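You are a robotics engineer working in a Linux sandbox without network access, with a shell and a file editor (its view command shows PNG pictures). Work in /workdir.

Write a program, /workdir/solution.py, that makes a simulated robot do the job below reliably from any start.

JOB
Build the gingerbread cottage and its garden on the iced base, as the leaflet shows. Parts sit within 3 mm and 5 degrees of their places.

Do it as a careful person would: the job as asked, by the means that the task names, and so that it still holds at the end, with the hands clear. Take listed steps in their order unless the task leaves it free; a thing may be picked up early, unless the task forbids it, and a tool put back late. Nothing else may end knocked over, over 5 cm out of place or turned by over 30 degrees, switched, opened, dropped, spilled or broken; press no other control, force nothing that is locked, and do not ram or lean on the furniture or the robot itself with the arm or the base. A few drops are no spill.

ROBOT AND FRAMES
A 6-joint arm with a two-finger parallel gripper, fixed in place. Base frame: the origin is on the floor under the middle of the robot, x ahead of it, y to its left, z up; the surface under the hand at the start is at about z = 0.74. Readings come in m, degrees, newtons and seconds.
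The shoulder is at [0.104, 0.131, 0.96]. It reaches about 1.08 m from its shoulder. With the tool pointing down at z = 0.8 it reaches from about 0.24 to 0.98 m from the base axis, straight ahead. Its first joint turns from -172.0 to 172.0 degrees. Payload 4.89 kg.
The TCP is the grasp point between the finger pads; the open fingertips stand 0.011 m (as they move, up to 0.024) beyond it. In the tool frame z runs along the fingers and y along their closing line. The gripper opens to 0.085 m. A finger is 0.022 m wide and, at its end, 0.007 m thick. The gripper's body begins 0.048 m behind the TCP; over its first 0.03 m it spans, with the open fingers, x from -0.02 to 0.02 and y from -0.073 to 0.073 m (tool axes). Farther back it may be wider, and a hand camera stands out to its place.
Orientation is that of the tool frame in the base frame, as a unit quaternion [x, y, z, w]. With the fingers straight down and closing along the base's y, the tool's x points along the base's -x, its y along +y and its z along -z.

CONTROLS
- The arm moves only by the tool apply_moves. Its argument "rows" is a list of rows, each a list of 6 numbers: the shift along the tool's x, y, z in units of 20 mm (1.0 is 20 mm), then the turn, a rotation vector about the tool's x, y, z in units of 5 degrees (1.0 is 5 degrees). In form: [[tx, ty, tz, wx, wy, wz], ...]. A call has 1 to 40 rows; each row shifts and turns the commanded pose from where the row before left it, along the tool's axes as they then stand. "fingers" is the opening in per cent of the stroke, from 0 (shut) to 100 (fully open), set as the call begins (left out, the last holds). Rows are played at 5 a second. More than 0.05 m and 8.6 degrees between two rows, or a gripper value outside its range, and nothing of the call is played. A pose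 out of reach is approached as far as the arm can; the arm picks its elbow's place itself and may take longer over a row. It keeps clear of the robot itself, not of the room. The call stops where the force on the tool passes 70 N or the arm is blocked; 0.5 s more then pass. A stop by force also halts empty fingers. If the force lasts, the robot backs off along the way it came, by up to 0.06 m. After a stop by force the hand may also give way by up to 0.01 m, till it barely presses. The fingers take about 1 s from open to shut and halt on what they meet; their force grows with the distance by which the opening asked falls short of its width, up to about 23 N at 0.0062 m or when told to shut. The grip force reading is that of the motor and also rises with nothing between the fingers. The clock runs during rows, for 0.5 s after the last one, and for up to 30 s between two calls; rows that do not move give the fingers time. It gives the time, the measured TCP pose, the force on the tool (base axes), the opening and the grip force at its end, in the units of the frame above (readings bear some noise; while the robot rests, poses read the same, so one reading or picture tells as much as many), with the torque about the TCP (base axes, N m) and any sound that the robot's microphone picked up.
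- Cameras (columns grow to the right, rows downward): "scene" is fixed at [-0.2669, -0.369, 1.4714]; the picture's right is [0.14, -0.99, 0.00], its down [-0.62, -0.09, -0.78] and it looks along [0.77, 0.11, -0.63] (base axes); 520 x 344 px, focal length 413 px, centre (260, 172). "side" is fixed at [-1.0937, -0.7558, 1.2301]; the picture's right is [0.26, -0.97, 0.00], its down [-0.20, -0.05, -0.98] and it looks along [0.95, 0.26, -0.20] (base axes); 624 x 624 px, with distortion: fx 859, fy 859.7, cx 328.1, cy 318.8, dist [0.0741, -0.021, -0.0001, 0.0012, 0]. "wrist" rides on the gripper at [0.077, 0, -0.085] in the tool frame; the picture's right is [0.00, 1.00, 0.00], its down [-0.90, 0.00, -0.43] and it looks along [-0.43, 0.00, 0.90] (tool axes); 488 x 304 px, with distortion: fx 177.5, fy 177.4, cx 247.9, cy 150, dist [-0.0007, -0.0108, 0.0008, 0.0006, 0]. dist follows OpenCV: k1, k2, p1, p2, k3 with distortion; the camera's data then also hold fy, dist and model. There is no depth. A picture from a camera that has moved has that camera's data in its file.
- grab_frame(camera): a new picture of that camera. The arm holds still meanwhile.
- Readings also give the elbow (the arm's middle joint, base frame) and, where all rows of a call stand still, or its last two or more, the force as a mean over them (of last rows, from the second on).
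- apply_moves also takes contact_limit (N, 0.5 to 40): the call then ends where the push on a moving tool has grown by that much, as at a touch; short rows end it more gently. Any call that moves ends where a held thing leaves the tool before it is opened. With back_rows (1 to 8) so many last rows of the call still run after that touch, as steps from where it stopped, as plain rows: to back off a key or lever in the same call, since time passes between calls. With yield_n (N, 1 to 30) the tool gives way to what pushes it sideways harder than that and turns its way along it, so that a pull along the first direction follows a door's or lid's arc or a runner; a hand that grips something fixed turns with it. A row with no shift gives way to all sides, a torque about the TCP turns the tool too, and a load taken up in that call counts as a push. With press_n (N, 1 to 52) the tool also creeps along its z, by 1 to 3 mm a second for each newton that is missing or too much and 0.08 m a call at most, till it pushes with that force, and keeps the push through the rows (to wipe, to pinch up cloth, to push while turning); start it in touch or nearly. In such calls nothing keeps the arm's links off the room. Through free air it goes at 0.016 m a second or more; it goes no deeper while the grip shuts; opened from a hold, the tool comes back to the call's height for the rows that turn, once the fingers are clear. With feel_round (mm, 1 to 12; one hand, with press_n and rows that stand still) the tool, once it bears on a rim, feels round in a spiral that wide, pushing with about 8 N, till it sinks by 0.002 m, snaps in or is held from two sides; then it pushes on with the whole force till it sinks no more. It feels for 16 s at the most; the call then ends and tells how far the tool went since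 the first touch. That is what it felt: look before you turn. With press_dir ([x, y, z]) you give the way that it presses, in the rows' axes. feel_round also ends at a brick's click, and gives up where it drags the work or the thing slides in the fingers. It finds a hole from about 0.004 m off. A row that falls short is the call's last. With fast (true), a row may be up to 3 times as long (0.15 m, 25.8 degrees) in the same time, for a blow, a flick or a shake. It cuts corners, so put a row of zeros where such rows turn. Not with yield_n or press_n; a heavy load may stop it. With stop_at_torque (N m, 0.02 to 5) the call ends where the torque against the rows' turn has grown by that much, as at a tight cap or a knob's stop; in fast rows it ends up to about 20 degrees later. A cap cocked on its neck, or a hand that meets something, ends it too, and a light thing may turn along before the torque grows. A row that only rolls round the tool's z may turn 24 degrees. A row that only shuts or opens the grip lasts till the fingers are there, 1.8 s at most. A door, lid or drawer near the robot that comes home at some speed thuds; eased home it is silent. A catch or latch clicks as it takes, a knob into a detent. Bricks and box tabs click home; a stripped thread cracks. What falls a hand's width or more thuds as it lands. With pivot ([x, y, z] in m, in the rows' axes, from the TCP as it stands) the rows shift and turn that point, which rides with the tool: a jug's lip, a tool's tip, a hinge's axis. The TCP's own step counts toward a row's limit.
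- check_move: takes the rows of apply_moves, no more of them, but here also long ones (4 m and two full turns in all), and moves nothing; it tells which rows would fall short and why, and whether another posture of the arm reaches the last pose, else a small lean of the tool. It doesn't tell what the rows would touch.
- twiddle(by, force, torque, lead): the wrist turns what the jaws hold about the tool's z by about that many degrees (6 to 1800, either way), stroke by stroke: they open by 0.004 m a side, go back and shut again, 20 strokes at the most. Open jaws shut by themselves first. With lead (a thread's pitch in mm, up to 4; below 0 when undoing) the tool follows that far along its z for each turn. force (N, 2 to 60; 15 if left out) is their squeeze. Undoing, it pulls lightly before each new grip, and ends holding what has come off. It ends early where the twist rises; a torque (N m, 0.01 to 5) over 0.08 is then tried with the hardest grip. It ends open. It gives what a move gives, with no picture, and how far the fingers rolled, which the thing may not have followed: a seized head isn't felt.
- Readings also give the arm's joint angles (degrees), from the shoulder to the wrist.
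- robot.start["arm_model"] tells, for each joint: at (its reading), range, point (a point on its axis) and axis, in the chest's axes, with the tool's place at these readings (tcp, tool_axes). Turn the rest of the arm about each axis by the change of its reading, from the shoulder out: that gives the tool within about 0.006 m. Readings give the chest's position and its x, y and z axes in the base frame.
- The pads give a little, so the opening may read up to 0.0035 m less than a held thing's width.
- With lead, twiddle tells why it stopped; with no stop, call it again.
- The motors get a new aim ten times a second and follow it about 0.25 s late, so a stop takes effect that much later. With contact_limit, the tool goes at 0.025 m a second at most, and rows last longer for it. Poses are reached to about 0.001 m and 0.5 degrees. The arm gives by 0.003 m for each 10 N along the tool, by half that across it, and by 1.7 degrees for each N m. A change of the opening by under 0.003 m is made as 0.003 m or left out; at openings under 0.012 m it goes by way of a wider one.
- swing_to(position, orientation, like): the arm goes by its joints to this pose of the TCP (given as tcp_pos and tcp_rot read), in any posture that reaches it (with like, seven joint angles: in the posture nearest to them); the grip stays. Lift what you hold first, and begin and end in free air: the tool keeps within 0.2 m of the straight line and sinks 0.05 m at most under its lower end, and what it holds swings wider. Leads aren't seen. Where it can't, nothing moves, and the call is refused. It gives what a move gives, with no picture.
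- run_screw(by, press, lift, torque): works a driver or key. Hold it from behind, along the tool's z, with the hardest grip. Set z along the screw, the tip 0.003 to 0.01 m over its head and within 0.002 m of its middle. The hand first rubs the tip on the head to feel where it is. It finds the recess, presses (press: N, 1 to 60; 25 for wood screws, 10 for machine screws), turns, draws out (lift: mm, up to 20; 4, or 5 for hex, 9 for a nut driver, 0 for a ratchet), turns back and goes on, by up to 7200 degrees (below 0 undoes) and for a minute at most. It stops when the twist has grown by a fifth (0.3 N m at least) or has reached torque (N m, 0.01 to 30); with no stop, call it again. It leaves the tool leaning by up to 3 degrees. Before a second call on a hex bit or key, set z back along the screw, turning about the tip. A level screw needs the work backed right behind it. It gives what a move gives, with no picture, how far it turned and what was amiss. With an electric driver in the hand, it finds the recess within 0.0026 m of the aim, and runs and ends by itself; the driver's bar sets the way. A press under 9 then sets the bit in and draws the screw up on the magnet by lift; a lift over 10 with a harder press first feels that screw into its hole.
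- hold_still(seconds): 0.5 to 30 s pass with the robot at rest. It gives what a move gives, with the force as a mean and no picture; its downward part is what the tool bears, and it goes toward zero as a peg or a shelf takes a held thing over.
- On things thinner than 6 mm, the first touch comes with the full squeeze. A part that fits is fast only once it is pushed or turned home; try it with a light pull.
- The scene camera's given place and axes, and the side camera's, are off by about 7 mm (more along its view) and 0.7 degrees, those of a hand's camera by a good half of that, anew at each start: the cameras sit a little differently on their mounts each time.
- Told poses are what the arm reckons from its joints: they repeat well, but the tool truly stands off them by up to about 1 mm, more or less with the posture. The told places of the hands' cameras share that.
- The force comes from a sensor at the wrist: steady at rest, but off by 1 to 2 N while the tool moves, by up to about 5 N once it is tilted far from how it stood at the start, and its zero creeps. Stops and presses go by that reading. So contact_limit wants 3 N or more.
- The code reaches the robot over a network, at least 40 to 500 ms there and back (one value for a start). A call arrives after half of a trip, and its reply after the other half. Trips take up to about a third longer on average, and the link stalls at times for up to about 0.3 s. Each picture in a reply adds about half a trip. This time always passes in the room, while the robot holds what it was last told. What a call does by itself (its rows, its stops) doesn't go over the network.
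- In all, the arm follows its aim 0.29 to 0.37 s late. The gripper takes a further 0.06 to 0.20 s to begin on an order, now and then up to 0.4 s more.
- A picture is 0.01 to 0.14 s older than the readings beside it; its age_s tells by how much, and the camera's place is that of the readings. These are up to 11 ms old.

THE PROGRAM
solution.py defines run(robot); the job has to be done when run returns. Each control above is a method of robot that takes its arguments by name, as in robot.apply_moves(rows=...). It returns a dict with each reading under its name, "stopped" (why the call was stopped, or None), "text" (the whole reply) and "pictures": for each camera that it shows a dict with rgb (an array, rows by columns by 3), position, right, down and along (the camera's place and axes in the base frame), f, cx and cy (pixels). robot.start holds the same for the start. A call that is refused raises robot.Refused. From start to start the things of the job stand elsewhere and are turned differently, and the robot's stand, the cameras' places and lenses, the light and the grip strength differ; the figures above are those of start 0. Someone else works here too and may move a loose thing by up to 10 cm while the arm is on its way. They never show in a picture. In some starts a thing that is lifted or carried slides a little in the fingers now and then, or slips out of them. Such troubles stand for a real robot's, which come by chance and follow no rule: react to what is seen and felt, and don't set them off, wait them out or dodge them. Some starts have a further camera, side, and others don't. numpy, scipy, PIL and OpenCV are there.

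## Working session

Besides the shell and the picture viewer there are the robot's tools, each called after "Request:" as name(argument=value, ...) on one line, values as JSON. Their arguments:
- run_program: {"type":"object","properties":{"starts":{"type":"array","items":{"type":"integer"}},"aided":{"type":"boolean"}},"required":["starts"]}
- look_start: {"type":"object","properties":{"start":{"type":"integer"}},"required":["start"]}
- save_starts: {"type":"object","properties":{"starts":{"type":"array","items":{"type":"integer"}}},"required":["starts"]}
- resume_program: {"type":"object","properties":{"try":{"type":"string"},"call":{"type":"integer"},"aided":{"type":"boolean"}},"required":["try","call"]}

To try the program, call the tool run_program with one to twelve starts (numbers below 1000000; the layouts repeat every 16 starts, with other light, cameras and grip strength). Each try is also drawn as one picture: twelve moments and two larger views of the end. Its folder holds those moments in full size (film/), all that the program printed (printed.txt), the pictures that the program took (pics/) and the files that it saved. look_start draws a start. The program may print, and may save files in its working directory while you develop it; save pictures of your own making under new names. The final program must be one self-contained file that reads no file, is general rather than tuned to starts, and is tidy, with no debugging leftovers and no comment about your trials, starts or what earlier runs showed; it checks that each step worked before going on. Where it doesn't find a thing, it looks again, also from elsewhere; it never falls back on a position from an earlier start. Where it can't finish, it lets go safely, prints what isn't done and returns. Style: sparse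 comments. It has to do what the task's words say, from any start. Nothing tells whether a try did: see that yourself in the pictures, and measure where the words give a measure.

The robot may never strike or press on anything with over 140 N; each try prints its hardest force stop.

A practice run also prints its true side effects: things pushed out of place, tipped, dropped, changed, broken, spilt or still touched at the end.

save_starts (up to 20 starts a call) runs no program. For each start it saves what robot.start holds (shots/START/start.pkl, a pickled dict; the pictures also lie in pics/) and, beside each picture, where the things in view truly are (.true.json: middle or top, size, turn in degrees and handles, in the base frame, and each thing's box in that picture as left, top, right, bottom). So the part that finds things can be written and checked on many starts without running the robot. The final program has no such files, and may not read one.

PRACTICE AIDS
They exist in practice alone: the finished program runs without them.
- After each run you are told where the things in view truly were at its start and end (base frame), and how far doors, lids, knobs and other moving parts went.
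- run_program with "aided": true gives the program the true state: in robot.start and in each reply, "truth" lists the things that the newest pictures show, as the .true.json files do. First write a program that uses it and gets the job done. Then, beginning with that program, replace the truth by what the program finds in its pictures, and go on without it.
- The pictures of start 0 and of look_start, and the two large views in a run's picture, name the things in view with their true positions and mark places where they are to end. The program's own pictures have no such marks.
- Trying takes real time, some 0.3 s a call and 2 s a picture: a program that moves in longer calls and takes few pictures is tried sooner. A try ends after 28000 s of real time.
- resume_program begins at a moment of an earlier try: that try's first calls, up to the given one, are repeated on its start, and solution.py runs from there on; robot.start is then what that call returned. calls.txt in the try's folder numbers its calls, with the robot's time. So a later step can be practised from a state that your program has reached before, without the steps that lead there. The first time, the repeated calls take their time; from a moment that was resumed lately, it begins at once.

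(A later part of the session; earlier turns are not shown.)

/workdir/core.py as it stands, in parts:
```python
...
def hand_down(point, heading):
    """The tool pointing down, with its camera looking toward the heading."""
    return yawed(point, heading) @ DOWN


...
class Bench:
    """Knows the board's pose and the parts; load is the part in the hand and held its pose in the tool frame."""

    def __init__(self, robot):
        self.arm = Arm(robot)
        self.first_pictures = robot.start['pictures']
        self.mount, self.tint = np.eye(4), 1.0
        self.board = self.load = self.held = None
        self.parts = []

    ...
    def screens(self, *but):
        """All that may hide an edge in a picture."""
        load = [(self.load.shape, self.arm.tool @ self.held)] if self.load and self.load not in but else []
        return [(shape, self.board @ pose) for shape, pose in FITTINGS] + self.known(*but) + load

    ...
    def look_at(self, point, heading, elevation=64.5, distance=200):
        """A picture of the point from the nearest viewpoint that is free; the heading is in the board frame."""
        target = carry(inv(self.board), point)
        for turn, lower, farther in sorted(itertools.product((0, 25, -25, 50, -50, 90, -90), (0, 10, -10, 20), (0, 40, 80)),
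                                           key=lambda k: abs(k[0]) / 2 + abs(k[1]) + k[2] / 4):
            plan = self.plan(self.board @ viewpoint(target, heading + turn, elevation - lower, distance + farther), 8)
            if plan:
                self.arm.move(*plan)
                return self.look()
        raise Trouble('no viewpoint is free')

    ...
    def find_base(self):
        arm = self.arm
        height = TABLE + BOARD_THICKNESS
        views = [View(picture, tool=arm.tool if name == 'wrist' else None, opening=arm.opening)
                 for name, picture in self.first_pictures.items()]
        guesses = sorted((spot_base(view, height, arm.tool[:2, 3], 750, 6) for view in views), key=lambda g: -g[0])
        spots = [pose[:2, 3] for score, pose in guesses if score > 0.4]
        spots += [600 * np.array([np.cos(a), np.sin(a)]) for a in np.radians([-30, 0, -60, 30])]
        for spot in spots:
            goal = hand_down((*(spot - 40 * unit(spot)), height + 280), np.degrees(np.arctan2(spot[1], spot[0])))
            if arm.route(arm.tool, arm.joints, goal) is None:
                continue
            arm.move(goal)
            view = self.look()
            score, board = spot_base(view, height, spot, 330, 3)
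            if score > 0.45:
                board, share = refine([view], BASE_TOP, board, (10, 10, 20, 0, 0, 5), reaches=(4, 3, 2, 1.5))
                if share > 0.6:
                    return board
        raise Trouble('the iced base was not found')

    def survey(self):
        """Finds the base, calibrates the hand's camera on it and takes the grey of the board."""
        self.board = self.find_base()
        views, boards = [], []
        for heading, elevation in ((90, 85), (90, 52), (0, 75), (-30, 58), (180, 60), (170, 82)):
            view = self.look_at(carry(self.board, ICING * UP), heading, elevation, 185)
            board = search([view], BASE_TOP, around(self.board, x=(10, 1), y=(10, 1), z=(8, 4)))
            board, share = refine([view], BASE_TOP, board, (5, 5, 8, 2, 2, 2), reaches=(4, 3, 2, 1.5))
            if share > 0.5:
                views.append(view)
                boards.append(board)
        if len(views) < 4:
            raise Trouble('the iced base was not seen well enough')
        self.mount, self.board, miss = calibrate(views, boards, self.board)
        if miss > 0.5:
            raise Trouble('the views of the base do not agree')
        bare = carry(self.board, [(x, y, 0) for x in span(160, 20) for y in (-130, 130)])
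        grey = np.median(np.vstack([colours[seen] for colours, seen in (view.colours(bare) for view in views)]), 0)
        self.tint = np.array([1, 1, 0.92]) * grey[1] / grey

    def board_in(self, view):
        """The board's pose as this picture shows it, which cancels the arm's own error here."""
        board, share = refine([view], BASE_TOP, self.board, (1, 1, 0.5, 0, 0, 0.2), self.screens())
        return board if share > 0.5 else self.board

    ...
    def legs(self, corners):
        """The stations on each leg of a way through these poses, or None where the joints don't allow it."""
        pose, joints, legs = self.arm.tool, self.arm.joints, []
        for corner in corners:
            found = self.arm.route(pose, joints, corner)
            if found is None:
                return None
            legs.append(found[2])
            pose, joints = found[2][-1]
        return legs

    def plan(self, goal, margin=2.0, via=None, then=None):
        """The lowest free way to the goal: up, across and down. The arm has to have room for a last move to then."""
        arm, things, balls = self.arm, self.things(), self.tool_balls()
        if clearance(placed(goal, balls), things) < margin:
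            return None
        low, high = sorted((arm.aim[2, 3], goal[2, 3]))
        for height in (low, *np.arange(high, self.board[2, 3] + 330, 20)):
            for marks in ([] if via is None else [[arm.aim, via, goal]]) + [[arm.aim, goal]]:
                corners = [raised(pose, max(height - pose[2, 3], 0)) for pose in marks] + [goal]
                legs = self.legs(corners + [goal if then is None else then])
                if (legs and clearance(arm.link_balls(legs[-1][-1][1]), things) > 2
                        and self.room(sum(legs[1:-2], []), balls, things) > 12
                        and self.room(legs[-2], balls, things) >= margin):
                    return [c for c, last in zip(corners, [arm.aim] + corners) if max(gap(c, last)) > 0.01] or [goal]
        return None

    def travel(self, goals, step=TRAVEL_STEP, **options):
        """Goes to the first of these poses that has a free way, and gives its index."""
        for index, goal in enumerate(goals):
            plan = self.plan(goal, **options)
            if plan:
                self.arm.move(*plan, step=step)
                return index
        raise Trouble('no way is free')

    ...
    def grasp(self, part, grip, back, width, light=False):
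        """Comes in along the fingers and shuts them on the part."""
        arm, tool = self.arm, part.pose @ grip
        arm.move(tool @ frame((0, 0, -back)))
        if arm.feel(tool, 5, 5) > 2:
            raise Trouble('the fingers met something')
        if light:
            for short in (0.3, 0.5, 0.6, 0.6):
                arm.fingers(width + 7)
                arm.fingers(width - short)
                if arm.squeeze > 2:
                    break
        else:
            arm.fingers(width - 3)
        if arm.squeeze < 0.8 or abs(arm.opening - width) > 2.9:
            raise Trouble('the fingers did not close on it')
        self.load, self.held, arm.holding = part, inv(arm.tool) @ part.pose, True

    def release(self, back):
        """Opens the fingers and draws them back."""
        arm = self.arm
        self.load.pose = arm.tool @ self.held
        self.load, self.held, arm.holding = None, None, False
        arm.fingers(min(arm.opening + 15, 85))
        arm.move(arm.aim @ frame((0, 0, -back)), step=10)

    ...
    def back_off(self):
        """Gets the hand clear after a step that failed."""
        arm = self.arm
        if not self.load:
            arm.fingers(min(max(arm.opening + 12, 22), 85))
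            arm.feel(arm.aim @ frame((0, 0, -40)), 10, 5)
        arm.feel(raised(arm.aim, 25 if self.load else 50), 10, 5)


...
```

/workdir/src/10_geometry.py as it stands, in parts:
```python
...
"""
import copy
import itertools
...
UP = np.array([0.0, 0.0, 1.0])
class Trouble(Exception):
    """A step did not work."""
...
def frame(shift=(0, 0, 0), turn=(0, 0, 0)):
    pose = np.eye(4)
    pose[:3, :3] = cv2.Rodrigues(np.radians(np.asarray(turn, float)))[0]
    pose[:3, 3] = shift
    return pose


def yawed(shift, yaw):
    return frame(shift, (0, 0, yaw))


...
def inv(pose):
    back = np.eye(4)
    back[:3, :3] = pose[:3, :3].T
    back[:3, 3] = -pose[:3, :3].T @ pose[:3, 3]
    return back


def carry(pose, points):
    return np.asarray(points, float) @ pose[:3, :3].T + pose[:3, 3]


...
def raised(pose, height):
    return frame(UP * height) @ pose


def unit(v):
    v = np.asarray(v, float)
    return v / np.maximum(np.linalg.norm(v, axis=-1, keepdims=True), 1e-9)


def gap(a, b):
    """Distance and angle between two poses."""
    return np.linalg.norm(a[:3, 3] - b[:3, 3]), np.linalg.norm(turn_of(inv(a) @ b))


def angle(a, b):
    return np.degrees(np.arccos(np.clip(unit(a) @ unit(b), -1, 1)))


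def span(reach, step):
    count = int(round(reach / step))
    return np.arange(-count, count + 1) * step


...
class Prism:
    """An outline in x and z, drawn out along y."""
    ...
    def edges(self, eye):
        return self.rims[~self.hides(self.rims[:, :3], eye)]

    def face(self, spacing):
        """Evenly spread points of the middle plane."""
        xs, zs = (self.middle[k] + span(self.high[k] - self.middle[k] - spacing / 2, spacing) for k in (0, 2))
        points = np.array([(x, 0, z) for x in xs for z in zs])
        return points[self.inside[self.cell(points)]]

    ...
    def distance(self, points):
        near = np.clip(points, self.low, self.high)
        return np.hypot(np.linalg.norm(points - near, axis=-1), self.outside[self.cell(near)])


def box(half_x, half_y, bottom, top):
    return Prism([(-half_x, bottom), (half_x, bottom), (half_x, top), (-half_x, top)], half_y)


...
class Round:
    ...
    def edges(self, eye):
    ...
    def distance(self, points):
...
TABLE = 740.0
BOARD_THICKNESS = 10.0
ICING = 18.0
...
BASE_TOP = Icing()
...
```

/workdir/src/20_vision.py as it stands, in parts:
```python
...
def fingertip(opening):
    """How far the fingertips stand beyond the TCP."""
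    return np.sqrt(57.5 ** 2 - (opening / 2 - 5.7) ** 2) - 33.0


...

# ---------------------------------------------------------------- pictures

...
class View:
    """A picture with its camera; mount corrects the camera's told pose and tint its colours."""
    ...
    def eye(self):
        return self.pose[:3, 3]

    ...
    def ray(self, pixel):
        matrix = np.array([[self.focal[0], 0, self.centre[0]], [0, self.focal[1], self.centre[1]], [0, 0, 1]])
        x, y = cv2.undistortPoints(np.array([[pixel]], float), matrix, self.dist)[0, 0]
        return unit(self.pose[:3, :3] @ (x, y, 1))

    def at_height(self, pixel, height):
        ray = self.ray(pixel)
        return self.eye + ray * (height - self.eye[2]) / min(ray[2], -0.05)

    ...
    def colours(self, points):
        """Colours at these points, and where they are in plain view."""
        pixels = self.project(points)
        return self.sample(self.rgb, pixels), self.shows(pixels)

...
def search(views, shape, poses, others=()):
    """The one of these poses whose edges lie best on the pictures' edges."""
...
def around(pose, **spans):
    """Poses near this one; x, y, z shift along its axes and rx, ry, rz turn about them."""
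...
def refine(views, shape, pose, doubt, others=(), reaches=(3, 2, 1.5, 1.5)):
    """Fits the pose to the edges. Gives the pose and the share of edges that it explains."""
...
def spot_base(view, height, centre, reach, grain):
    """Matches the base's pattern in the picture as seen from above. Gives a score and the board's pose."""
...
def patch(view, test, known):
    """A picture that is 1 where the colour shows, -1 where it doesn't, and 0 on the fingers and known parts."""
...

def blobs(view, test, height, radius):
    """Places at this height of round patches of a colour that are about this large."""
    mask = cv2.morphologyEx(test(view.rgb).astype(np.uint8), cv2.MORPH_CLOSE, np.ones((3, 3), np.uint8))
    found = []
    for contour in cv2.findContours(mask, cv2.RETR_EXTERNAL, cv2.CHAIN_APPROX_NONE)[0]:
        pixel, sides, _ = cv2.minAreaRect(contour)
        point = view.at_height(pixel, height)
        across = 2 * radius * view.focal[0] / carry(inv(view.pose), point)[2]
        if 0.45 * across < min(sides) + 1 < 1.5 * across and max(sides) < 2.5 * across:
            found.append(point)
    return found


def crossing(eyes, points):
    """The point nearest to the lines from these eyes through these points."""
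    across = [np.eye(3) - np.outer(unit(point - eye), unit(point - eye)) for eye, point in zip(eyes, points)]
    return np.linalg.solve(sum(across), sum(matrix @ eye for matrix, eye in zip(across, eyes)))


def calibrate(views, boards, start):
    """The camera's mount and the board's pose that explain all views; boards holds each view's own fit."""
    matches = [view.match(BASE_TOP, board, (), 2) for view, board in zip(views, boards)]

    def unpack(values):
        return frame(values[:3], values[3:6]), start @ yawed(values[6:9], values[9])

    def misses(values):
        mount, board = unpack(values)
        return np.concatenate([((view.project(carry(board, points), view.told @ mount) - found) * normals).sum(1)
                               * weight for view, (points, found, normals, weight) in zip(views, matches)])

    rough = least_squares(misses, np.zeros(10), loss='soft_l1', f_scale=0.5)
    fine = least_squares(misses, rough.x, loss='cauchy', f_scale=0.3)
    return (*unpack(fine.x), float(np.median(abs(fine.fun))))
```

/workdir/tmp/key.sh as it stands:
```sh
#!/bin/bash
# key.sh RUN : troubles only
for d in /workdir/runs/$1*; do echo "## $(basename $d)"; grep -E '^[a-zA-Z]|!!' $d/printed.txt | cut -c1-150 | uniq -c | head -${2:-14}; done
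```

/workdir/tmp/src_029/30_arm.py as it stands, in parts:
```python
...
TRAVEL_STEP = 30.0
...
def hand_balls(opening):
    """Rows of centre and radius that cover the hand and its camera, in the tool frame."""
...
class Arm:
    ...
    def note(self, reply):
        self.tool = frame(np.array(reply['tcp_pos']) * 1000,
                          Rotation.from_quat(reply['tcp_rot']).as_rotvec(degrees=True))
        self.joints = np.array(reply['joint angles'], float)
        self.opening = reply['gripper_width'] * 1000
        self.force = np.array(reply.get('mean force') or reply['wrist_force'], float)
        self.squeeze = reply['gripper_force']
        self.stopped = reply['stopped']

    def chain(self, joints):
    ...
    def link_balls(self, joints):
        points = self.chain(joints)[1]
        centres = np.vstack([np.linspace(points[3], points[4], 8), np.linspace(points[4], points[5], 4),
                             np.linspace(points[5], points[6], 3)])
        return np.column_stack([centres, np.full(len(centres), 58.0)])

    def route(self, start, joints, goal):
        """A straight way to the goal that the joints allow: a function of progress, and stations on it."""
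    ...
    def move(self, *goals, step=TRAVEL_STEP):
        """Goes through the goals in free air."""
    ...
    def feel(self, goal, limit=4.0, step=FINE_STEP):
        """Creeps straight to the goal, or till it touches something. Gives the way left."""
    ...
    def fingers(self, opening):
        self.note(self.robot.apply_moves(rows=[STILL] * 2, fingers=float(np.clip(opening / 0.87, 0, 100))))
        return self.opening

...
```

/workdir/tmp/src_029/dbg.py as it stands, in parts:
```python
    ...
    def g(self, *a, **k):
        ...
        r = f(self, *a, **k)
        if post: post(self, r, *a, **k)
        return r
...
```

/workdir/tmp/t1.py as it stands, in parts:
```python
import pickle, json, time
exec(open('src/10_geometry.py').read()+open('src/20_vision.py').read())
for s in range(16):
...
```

View /workdir/start0/pics/000_scene.png

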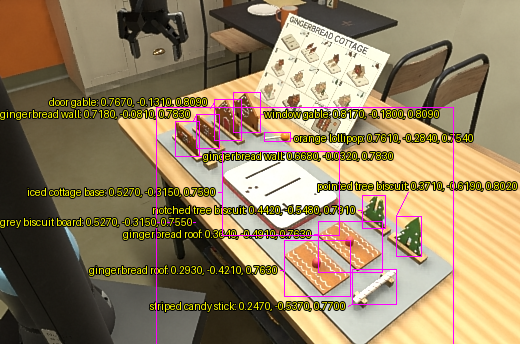

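```bash
cd /workdir; bash tmp/key.sh 029 16; ls -la runs/029_start0; cat runs/029_start0/printed.txt | grep -n "roof" | head -20
```

```text
## 029_start0
      4 left roof: it did not come to lie on the gables
      1 Stopped: the left roof could not be put in its place. Not done: left roof, right roof, candy stick, notched tree, pointed tree, lollipop
      1 END t=269 cpu 15 views 35 not done: ['left roof', 'right roof', 'candy stick', 'notched tree', 'pointed tree', 'lollipop']
## 029_start1
      1 right roof: it was not found
      1 left roof: no viewpoint is free
      1   !! t=373.1 ['out of reach, approached as far as the arm can: row 4 (row 4: joint 3 at its end (1 is at the shoulder); short by 0.006 m and 0.0 degre
      1   !! t=374.5 ['out of reach, approached as far as the arm can: row 3 (row 3: joint 3 at its end (1 is at the shoulder); short by 0.005 m and 0.0 degre
      1 left roof: no viewpoint is free
      1   !! t=377.5 ['out of reach, approached as far as the arm can: row 3 (row 3: joint 3 at its end (1 is at the shoulder); short by 0.005 m and 0.0 degre
      1   !! t=378.9 ['out of reach, approached as far as the arm can: row 3 (row 3: joint 3 at its end (1 is at the shoulder); short by 0.005 m and 0.0 degre
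      1 left roof: no viewpoint is free
      1   !! t=382.3 ['out of reach, approached as far as the arm can: row 3 (row 3: joint 3 at its end (1 is at the shoulder); short by 0.005 m and 0.0 degre
      1   !! t=383.7 ['out of reach, approached as far as the arm can: row 3 (row 3: joint 3 at its end (1 is at the shoulder); short by 0.005 m and 0.0 degre
      1 left roof: no viewpoint is free
      1   !! t=386.9 ['out of reach, approached as far as the arm can: row 3 (row 3: joint 3 at its end (1 is at the shoulder); short by 0.005 m and 0.0 degre
      1   !! t=388.3 ['out of reach, approached as far as the arm can: row 3 (row 3: joint 3 at its end (1 is at the shoulder); short by 0.006 m and 0.0 degre
      1 left roof: no viewpoint is free
      1   !! t=391.6 ['out of reach, approached as far as the arm can: row 3 (row 3: joint 3 at its end (1 is at the shoulder); short by 0.005 m and 0.0 degre
      1   !! t=393.0 ['out of reach, approached as far as the arm can: row 3 (row 3: joint 3 at its end (1 is at the shoulder); short by 0.006 m and 0.0 degre
## 029_start2
      1   !! t=181.3 ['stopped in row 12: the held thing left the tool; the commanded pose is now the measured one']
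      1 door gable: it slipped out of the fingers
      3 door gable: it was not found
      1 door gable: the fingers did not close on it
      1 door gable: the hand has no room to take it
      1 Stopped: the door gable could not be put in its place. Not done: door gable, left roof, right roof, candy stick, notched tree, pointed tree, lollipop
      1 END t=1490 cpu 282 views 280 not done: ['door gable', 'left roof', 'right roof', 'candy stick', 'notched tree', 'pointed tree', 'lollipop']
## 029_start4
      4 left roof: it did not come to lie on the gables
      1 Stopped: the left roof could not be put in its place. Not done: left roof, right roof, candy stick, notched tree, pointed tree, lollipop
      1 END t=351 cpu 20 views 40 not done: ['left roof', 'right roof', 'candy stick', 'notched tree', 'pointed tree', 'lollipop']
## 029_start5
      1   !! t=49.6 ['stopped in row 23: the held thing left the tool; the commanded pose is now the measured one']
      1 right wall: it slipped out of the fingers
      4 right wall: the hand has no room to take it
      1 Stopped: the right wall could not be put in its place. Not done: right wall, left wall, window gable, door gable, left roof, right roof, candy stick, 
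      1 END t=134 cpu 11 views 22 not done: ['right wall', 'left wall', 'window gable', 'door gable', 'left roof', 'right roof', 'candy stick', 'notched tree'
## 029_start6
      1   !! t=147.2 ['stopped in row 11: the held thing left the tool; the commanded pose is now the measured one']
      1 window gable: it slipped out of the fingers
      2 window gable: it was not found
      3 window gable: the hand has no room to take it
      1 Stopped: the window gable could not be put in its place. Not done: window gable, door gable, left roof, right roof, candy stick, notched tree, pointed
      1 END t=1049 cpu 188 views 183 not done: ['window gable', 'door gable', 'left roof', 'right roof', 'candy stick', 'notched tree', 'pointed tree', 'lolli
total 18500
drwxr-xr-x  4 agent agent     4096 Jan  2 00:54 .
drwxr-xr-x 45 agent agent     4096 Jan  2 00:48 ..
-rw-r--r--  1 agent agent     3189 Jan  1  1970 calls.txt
drwxr-xr-x  2 agent agent     4096 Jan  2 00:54 film
-rw-r--r--  1 agent agent  1796088 Jan  1  1970 film.png
-rw-r--r--  1 agent agent 17035788 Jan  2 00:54 log.pkl
drwxr-xr-x  2 agent agent     4096 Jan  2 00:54 pics
-rw-r--r--  1 agent agent     8015 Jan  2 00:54 printed.txt
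-rw-r--r--  1 agent agent    74885 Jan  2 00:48 solution.py
71:== hunt left roof t=195 cpu 10 call 99
73:== fetch left roof t=206 cpu 13 call 106
77:== put left roof t=221 cpu 13 call 113
82:left roof: it did not come to lie on the gables
84:== put left roof t=237 cpu 14 call 119
89:left roof: it did not come to lie on the gables
91:== put left roof t=245 cpu 14 call 124
96:left roof: it did not come to lie on the gables
98:== put left roof t=252 cpu 14 call 129
103:left roof: it did not come to lie on the gables
105:== put left roof t=259 cpu 15 call 134
110:Stopped: the left roof could not be put in its place. Not done: left roof, right roof, candy stick, notched tree, pointed tree, lollipop
157:END t=269 cpu 15 views 35 not done: ['left roof', 'right roof', 'candy stick', 'notched tree', 'pointed tree', 'lollipop']
```

```bash
cd /workdir; python3 - <<'EOF'
import re
def sub(path, old, new, count=1):
    s=open(path).read()
    assert old in s, (path, old)
    open(path,'w').write(s.replace(old,new,count))

sub('src/30_arm.py', "        self.stopped = reply['stopped']\n",
    "        self.stopped = reply['stopped'] or ('out of reach' if 'out of reach' in reply['text'] else None)\n")

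s=open('src/20_vision.py').read()
a=s.index('def blobs('); b=s.index('def calibrate(')
s=s[:a]+'''def blobs(view, test, height, radius):
    """Pixels of round patches of a colour that may be this large, at this height or somewhat above it."""
    mask = cv2.morphologyEx(test(view.rgb).astype(np.uint8), cv2.MORPH_CLOSE, np.ones((3, 3), np.uint8))
    found = []
    for contour in cv2.findContours(mask, cv2.RETR_EXTERNAL, cv2.CHAIN_APPROX_NONE)[0]:
        pixel, sides, _ = cv2.minAreaRect(contour)
        across = 2 * radius * view.focal[0] / carry(inv(view.pose), view.at_height(pixel, height))[2]
        if 0.45 * across < min(sides) + 1 < 2.2 * across and max(sides) < 3 * across:
            found.append(pixel)
    return found


def middles(mask):
    """Pixels in the middle of the larger pieces of a patch."""
    _, _, stats, centres = cv2.connectedComponentsWithStats(cv2.erode(np.uint8(mask > 0), np.ones((2, 2), np.uint8)))
    return list(centres[1:][stats[1:, cv2.CC_STAT_AREA] > 50])


def crossings(views, marks, tolerance):
    """Points where lines of sight nearly meet, through a marked pixel in each view."""
    found = []
    for pixels in itertools.product(*marks):
        across = [np.eye(3) - np.outer(ray, ray) for ray in (view.ray(pixel) for view, pixel in zip(views, pixels))]
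        point = np.linalg.lstsq(sum(across), sum(matrix @ view.eye for matrix, view in zip(across, views)), rcond=None)[0]
        if all(np.linalg.norm(matrix @ (point - view.eye)) < tolerance for matrix, view in zip(across, views)):
            found.append(point)
    return found


'''+s[b:]
open('src/20_vision.py','w').write(s)
EOF
cat > src/40_bench.py <<'EOF'


# ---------------------------------------------------------------- the robot at the board

CAMERA = frame((77, 0, -85), (0, -25.5, 0))
DOWN = frame(turn=(0, 180, 0))
HALF_TURN = yawed((0, 0, 0), 180)
RACKS = [frame((-300, y, 0)) for y in (-100, -30, 40, 110)]
GROUND = [(box(1000, 1000, -60, -BOARD_THICKNESS), frame()), (box(420, 150, -BOARD_THICKNESS, 0), frame())]
LEAFLET = Prism([(215, -10), (350, 270), (500, 270), (500, -10)], 600), yawed((0, 0, 0), 90)
FITTINGS = [(box(128, 98, 0, ICING - 2), frame()), (box(13, 13, 0, 20), frame((-210, -100, 0))),
            *[(box(70, 12, 0, 12), rack) for rack in RACKS],
            *[(box(44, 12, 0, 12), frame((x, 105, 0))) for x in (225, 325)],
            *[(box(14, 6, 0, 18), frame((355, y, 0))) for y in (-78, -2)]]
FRONT_CORNERS = (-160, -120), (110, -120)
CARRY_HEIGHT = 22
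CARRY_STEP = 14


def hand_down(point, heading):
    """The tool pointing down, with its camera looking toward the heading."""
    return yawed(point, heading) @ DOWN


def tilt(tool):
    return angle(tool[:3, 2], -UP)


def viewpoint(target, heading, elevation, distance, dip):
    """With dip, the target shows by so much above the picture's middle, away from the fingers."""
    return yawed(target, heading) @ frame(turn=(0, 90 + elevation, 0)) @ frame((0, 0, -distance), (0, dip, 0)) @ inv(CAMERA)


def placed(pose, balls):
    return np.column_stack([carry(pose, balls[:, :3]), balls[:, 3]])


def distances(points, things):
    return np.min([shape.distance(carry(inv(pose), points)) for shape, pose in things], axis=0)


def clearance(balls, things):
    return (distances(balls[:, :3], things) - balls[:, 3]).min()


def rim_points(shape):
    return np.vstack([shape.edges(1e4 * np.array(eye))[::2, :3] for eye in ((0, 1, 0), (1, 0.5, -1))])


class Grip:
    """The tool's pose in a part's frame, the part's width there, and how open and from how far back the hand comes."""
    slack = 15

    def __init__(self, pose, width, opening, back):
        self.pose, self.width, self.opening = pose, width, opening
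        self.lead = -back * UP

    def enter(self, arm, tool):
        return arm.feel(tool, 5, 5) < 2

    def way_out(self, tool):
        return self.lead * 1.2


class Pinch(Grip):
    """Takes a lying biscuit by the edges of an ear, with the hand leaning toward the ear's end.

    The ear's frame has x toward that end and z out of the biscuit's face.
    """

    def __init__(self, ear, lean, width, opening, slack):
        sine, cosine = np.sin(np.radians(lean)), np.cos(np.radians(lean))
        corner = ear @ frame((min(22 * cosine, 6.2 * cosine / max(sine, 0.1)), 0, 0.5), (0, lean, 0))
        super().__init__(corner @ hand_down((-11, 0, fingertip(opening)), 0), width, opening, 0)
        self.along, _, self.out = (inv(self.pose) @ ear)[:3, :3].T
        self.lead, self.slack = 30 * self.out, slack
        self.rise = 1.3 + (fingertip(width) - fingertip(opening)) * cosine

    def enter(self, arm, tool):
        if arm.feel(tool @ frame(-5.5 * self.out), 3) > 5.5:
            return False
        arm.move(arm.aim @ frame(self.rise * self.out))
        return True

    def way_out(self, tool):
        return 40 * max(self.along, self.out, key=lambda way: tool[2, :3] @ way)


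class Bench:
    """Knows the board's pose and the parts; load is the part in the hand and held its pose in the tool frame."""

    def __init__(self, robot):
        self.arm = Arm(robot)
        self.first_pictures = robot.start['pictures']
        self.mount, self.tint = np.eye(4), 1.0
        self.board = self.load = self.held = self.grip = None
        self.parts, self.tried = [], []

    def on_board(self, things):
        return [(shape, self.board @ pose) for shape, pose in things]

    def known(self, *but):
        return [(part.shape, part.pose) for part in self.parts
                if part.pose is not None and part is not self.load and part not in but]

    def things(self, *but):
        return self.on_board([*GROUND, LEAFLET, *FITTINGS]) + self.known(*but)

    def screens(self, *but):
        """All that may hide an edge in a picture."""
        load = [(self.load.shape, self.arm.tool @ self.held)] if self.load and self.load not in but else []
        return self.on_board(FITTINGS) + self.known(*but) + load

    def look(self):
        return View(self.arm.picture('wrist'), self.mount, self.arm.tool, self.arm.opening, self.tint)

    def look_at(self, point, heading, elevation=64.5, distance=200, dip=0):
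        """A picture of the point from the nearest viewpoint that is free; the heading is in the board frame."""
        target = carry(inv(self.board), point)
        changes = itertools.product((0, 25, -25, 50, -50, 90, -90), (0, 10, -10, 20), (0, 40, -40, 80))
        for turn, lower, farther in sorted(changes, key=lambda k: abs(k[0]) / 2 + abs(k[1]) + abs(k[2]) / 4):
            plan = self.plan(self.board @ viewpoint(target, heading + turn, elevation - lower, distance + farther, dip), 8)
            if plan:
                self.arm.move(*plan)
                return self.look()
        raise Trouble('no viewpoint is free')

    def overviews(self, first):
        """Pairs of wide pictures: of this place first, then of the whole board from two sides."""
        self.arm.fingers(80)
        first = carry(inv(self.board), first) * (1, 1, 0)
        targets = sorted([(-330, 0, 0), (-160, 0, 0), (0, -110, 0), (0, 120, 0), (150, 0, 0), (340, 0, 0)],
                         key=lambda target: np.linalg.norm(target - first))
        for target, heading in [(first, 90), (first, 0), *itertools.product(targets, [90]), *itertools.product(targets, [150])]:
            beside = carry(self.board @ yawed(target, heading), [(0, 60, 0), (0, -60, 0)])
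            with contextlib.suppress(Trouble):
                yield [self.look_at(point, heading, 68, 290, 10) for point in beside]

    def find_base(self):
        arm = self.arm
        height = TABLE + BOARD_THICKNESS
        views = [View(picture, tool=arm.tool if name == 'wrist' else None, opening=arm.opening)
                 for name, picture in self.first_pictures.items()]
        guesses = sorted((spot_base(view, height, arm.tool[:2, 3], 750, 6) for view in views), key=lambda g: -g[0])
        spots = [pose[:2, 3] for score, pose in guesses if score > 0.4]
        spots += [600 * np.array([np.cos(a), np.sin(a)]) for a in np.radians([-30, 0, -60, 30])]
        for spot in spots:
            goal = hand_down((*(spot - 40 * unit(spot)), height + 280), np.degrees(np.arctan2(spot[1], spot[0])))
            if arm.route(arm.tool, arm.joints, goal) is None:
                continue
            arm.move(goal)
            view = self.look()
            score, board = spot_base(view, height, spot, 330, 3)
            if score > 0.45:
                board, share = refine([view], BASE_TOP, board, (10, 10, 20, 0, 0, 5), reaches=(4, 3, 2, 1.5))
                if share > 0.6:
                    return board
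        raise Trouble('the iced base was not found')

    def survey(self):
        """Finds the base, calibrates the hand's camera on it and takes the grey of the board."""
        self.board = self.find_base()
        views, boards = [], []
        for heading, elevation in ((90, 85), (90, 52), (0, 75), (-30, 58), (180, 60), (170, 82)):
            view = self.look_at(carry(self.board, ICING * UP), heading, elevation, 185)
            board = search([view], BASE_TOP, around(self.board, x=(10, 1), y=(10, 1), z=(8, 4)))
            board, share = refine([view], BASE_TOP, board, (5, 5, 8, 2, 2, 2), reaches=(4, 3, 2, 1.5))
            if share > 0.5:
                views.append(view)
                boards.append(board)
        if len(views) < 4:
            raise Trouble('the iced base was not seen well enough')
        self.mount, self.board, miss = calibrate(views, boards, self.board)
        if miss > 0.5:
            raise Trouble('the views of the base do not agree')
        bare = carry(self.board, [(x, y, 0) for x in span(160, 20) for y in (-130, 130)])
        grey = np.median(np.vstack([colours[seen] for colours, seen in (view.colours(bare) for view in views)]), 0)
        self.tint = np.array([1, 1, 0.92]) * grey[1] / grey

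    def board_in(self, view):
        """The board's pose as this picture shows it, which cancels the arm's own error here."""
        board, share = refine([view], BASE_TOP, self.board, (1, 1, 0.5, 0, 0, 0.2), self.screens())
        return board if share > 0.5 else self.board

    def tool_balls(self):
        balls = hand_balls(self.arm.opening)
        if self.load:
            rims = carry(self.held, self.load.rims)
            balls = np.vstack([balls, np.column_stack([rims, np.zeros(len(rims))])])
        return balls

    def room(self, stations, balls, things):
        return clearance(np.vstack([np.vstack([placed(pose, balls), self.arm.link_balls(joints)])
                                    for pose, joints in stations]), things)

    def legs(self, corners):
        """The stations on each leg of a way through these poses, or None where the joints don't allow it."""
        pose, joints, legs = self.arm.tool, self.arm.joints, []
        for corner in corners:
            found = self.arm.route(pose, joints, corner)
            if found is None:
                return None
            legs.append(found[2])
            pose, joints = found[2][-1]
        return legs

    def plan(self, goal, margin=2.0, via=None, then=None):
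        """The lowest free way to the goal: up, across and down. The arm has to have room for a last move to then."""
        arm, things, balls = self.arm, self.things(), self.tool_balls()
        if clearance(placed(goal, balls), things) < margin:
            return None
        low, high = sorted((arm.aim[2, 3], goal[2, 3]))
        for height in (low, high, *np.arange(high + 20, self.board[2, 3] + 330, 20)):
            for marks in ([] if via is None else [[arm.aim, via, goal]]) + [[arm.aim, goal]]:
                corners = [raised(pose, max(height - pose[2, 3], 0)) for pose in marks] + [goal]
                legs = self.legs(corners + [goal if then is None else then])
                if (legs and clearance(arm.link_balls(legs[-1][-1][1]), things) > 2
                        and self.room(sum(legs[1:-2], []), balls, things) > 12
                        and self.room(legs[-2], balls, things) >= margin):
                    return [c for c, last in zip(corners, [arm.aim] + corners) if max(gap(c, last)) > 0.01] or [goal]
        return None

    def travel(self, goals, **options):
        """Goes to the first of these poses that has a free way, and gives its index."""
        for index, goal in enumerate(goals):
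            plan = self.plan(goal, **options)
            if plan:
                self.arm.move(*plan, step=CARRY_STEP if self.load else TRAVEL_STEP)
                return index
        raise Trouble('no way is free')

    def haul(self, spot):
        """Carries the load low to a spot beside its place, round the cottage if need be; not if it is nearer as it is."""
        arm, pose = self.arm, inv(self.board) @ self.arm.aim @ self.held
        here, place = pose[:2, 3], self.load.place[:2, 3]
        if np.linalg.norm(here - place) < np.linalg.norm(spot - place) + 30:
            return
        rise = max(ICING + CARRY_HEIGHT - carry(pose, self.load.rims)[:, 2].min(), 0)
        ways = [np.array([here, *corners, spot]) for count in range(3) for corners in itertools.permutations(FRONT_CORNERS, count)]
        for way in sorted(ways, key=lambda way: np.linalg.norm(np.diff(way, axis=0), axis=1).sum()):
            corners = [self.board @ frame((*(point - here), rise)) @ pose @ inv(self.held) for point in way]
            legs = self.legs(corners)
            if legs and self.room(sum(legs[1:], []), self.tool_balls(), self.things()) > 10:
                return arm.move(*corners, step=CARRY_STEP)

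    def reach(self, part, grips):
        """Brings the open hand to the first grip that has room, and gives it. Those that were tried before come last."""
        arm, things = self.arm, self.things(part)
        for grip in sorted(grips, key=lambda grip: sum(max(gap(part.pose @ grip.pose, old)) < 6 for old in self.tried)):
            tool, balls = part.pose @ grip.pose, hand_balls(grip.opening)
            if min(clearance(placed(tool @ frame(k * grip.lead), balls), things) for k in (0, 0.5)) > 1:
                if abs(arm.opening - grip.opening) > 2:
                    arm.fingers(grip.opening)
                plan = self.plan(tool @ frame(grip.lead), then=tool)
                if plan:
                    self.tried.append(tool)
                    arm.move(*plan)
                    return grip
        raise Trouble('the hand has no room to take it')

    def grasp(self, part, grip):
        arm, tool = self.arm, part.pose @ grip.pose
        arm.move(tool @ frame(0.85 * grip.lead))
        if not grip.enter(arm, tool):
            raise Trouble('the fingers met something')
        if part.fragile:
            for short in (0.3, 0.5, 0.6, 0.6):
                arm.fingers(grip.width + 7)
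                arm.fingers(grip.width - short)
                if arm.squeeze > 2:
                    break
        else:
            arm.fingers(grip.width - 3)
        if arm.squeeze < 0.8 or abs(arm.opening - grip.width) > 2.9:
            raise Trouble('the fingers did not close on it')
        self.load, self.held, self.grip, arm.holding = part, inv(arm.tool) @ part.pose, grip, True

    def release(self):
        """Opens the fingers and draws them back."""
        arm, grip = self.arm, self.grip
        self.load.pose = arm.tool @ self.held
        self.load, self.held, arm.holding = None, None, False
        arm.fingers(min(grip.width + grip.slack, 85))
        arm.move(arm.aim @ frame(grip.way_out(arm.aim)), step=8)

    def free_spots(self):
        """Roomy spots on the board or on the table beside it, the best first."""
        spots = np.array([(x, y, 0.0) for x in range(-390, 530, 15) for y in range(-120, 121, 15)])
        spots[spots[:, 0] > 420, 2] = -BOARD_THICKNESS
        points = carry(self.board, spots)
        room = np.min([distances(points + 8 * UP, self.things()[len(GROUND):]), abs(spots[:, 0] - 420),
                       175 - abs(spots[:, 1]), np.full(len(spots), 75)], axis=0)
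        chosen = []
        for spot in spots[np.argsort(0.08 * np.linalg.norm(points - self.arm.tool[:3, 3], axis=1) - room)[:400]]:
            if all(np.linalg.norm(spot - other) > 40 for other in chosen):
                chosen.append(spot)
        return chosen[:10]

    def bring_to_rest(self, attitudes):
        """Takes the load over a free spot, in the first of these attitudes that suits the hand. Gives its pose down there."""
        things, balls, spots = self.things(), self.tool_balls(), self.free_spots()
        for attitude in attitudes:
            points = carry(attitude, self.load.rims)
            centred = frame(-np.r_[(points.min(0) + points.max(0))[:2] / 2, points[:, 2].min()]) @ attitude
            for spot in spots if tilt(attitude @ inv(self.held)) < 68 else []:
                poses = [yawed(spot, yaw) @ centred for yaw in range(0, 360, 15)]
                for pose in sorted(poses, key=lambda pose: 2 * pose[1, 2] - (pose @ inv(self.held))[1, 2]):
                    goal = self.board @ pose @ inv(self.held)
                    if (clearance(placed(goal, balls), things[len(GROUND):]) > 10
                            and clearance(placed(raised(goal, 4), balls), things[:len(GROUND)]) > 2):
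                        plan = self.plan(raised(goal, 25), then=goal)
                        if plan:
                            self.arm.move(*plan, step=CARRY_STEP)
                            return self.board @ pose
        raise Trouble('no spot is free to put it down')

    def set_down(self, pose):
        goal = pose @ inv(self.held)
        self.arm.move(raised(goal, 15), step=8)
        self.arm.feel(raised(goal, -3), 3)
        self.release()

    def lose_load(self):
        self.load.pose = self.arm.tool @ self.held
        self.load.forget()
        self.load, self.held, self.arm.holding = None, None, False

    def back_off(self):
        """Gets the hand clear after a step that failed."""
        arm = self.arm
        if not self.load and self.grip and arm.opening < self.grip.width + 1:
            arm.fingers(min(self.grip.width + self.grip.slack, 85))
        for goal in ([] if self.load else [arm.aim @ frame((0, 0, -30))]) + [raised(arm.aim, 25 if self.load else 70)]:
            if arm.aim[2, 3] < self.board[2, 3] + 220 and arm.route(arm.tool, arm.joints, goal):
                arm.feel(goal, 10, 5)
EOF
sed -i 's/^import copy$/import contextlib\nimport copy/' src/10_geometry.py; sed -n 1,12p src/10_geometry.py
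```

```text
"""Builds the gingerbread cottage and its garden. Lengths are in mm, angles in degrees.

The board frame has its origin on the board under the middle of the iced base, x toward the
garden, y toward the back of the cottage and z up.
"""
import contextlib
import copy
import itertools

import cv2
import numpy as np
from scipy.optimize import least_squares
```

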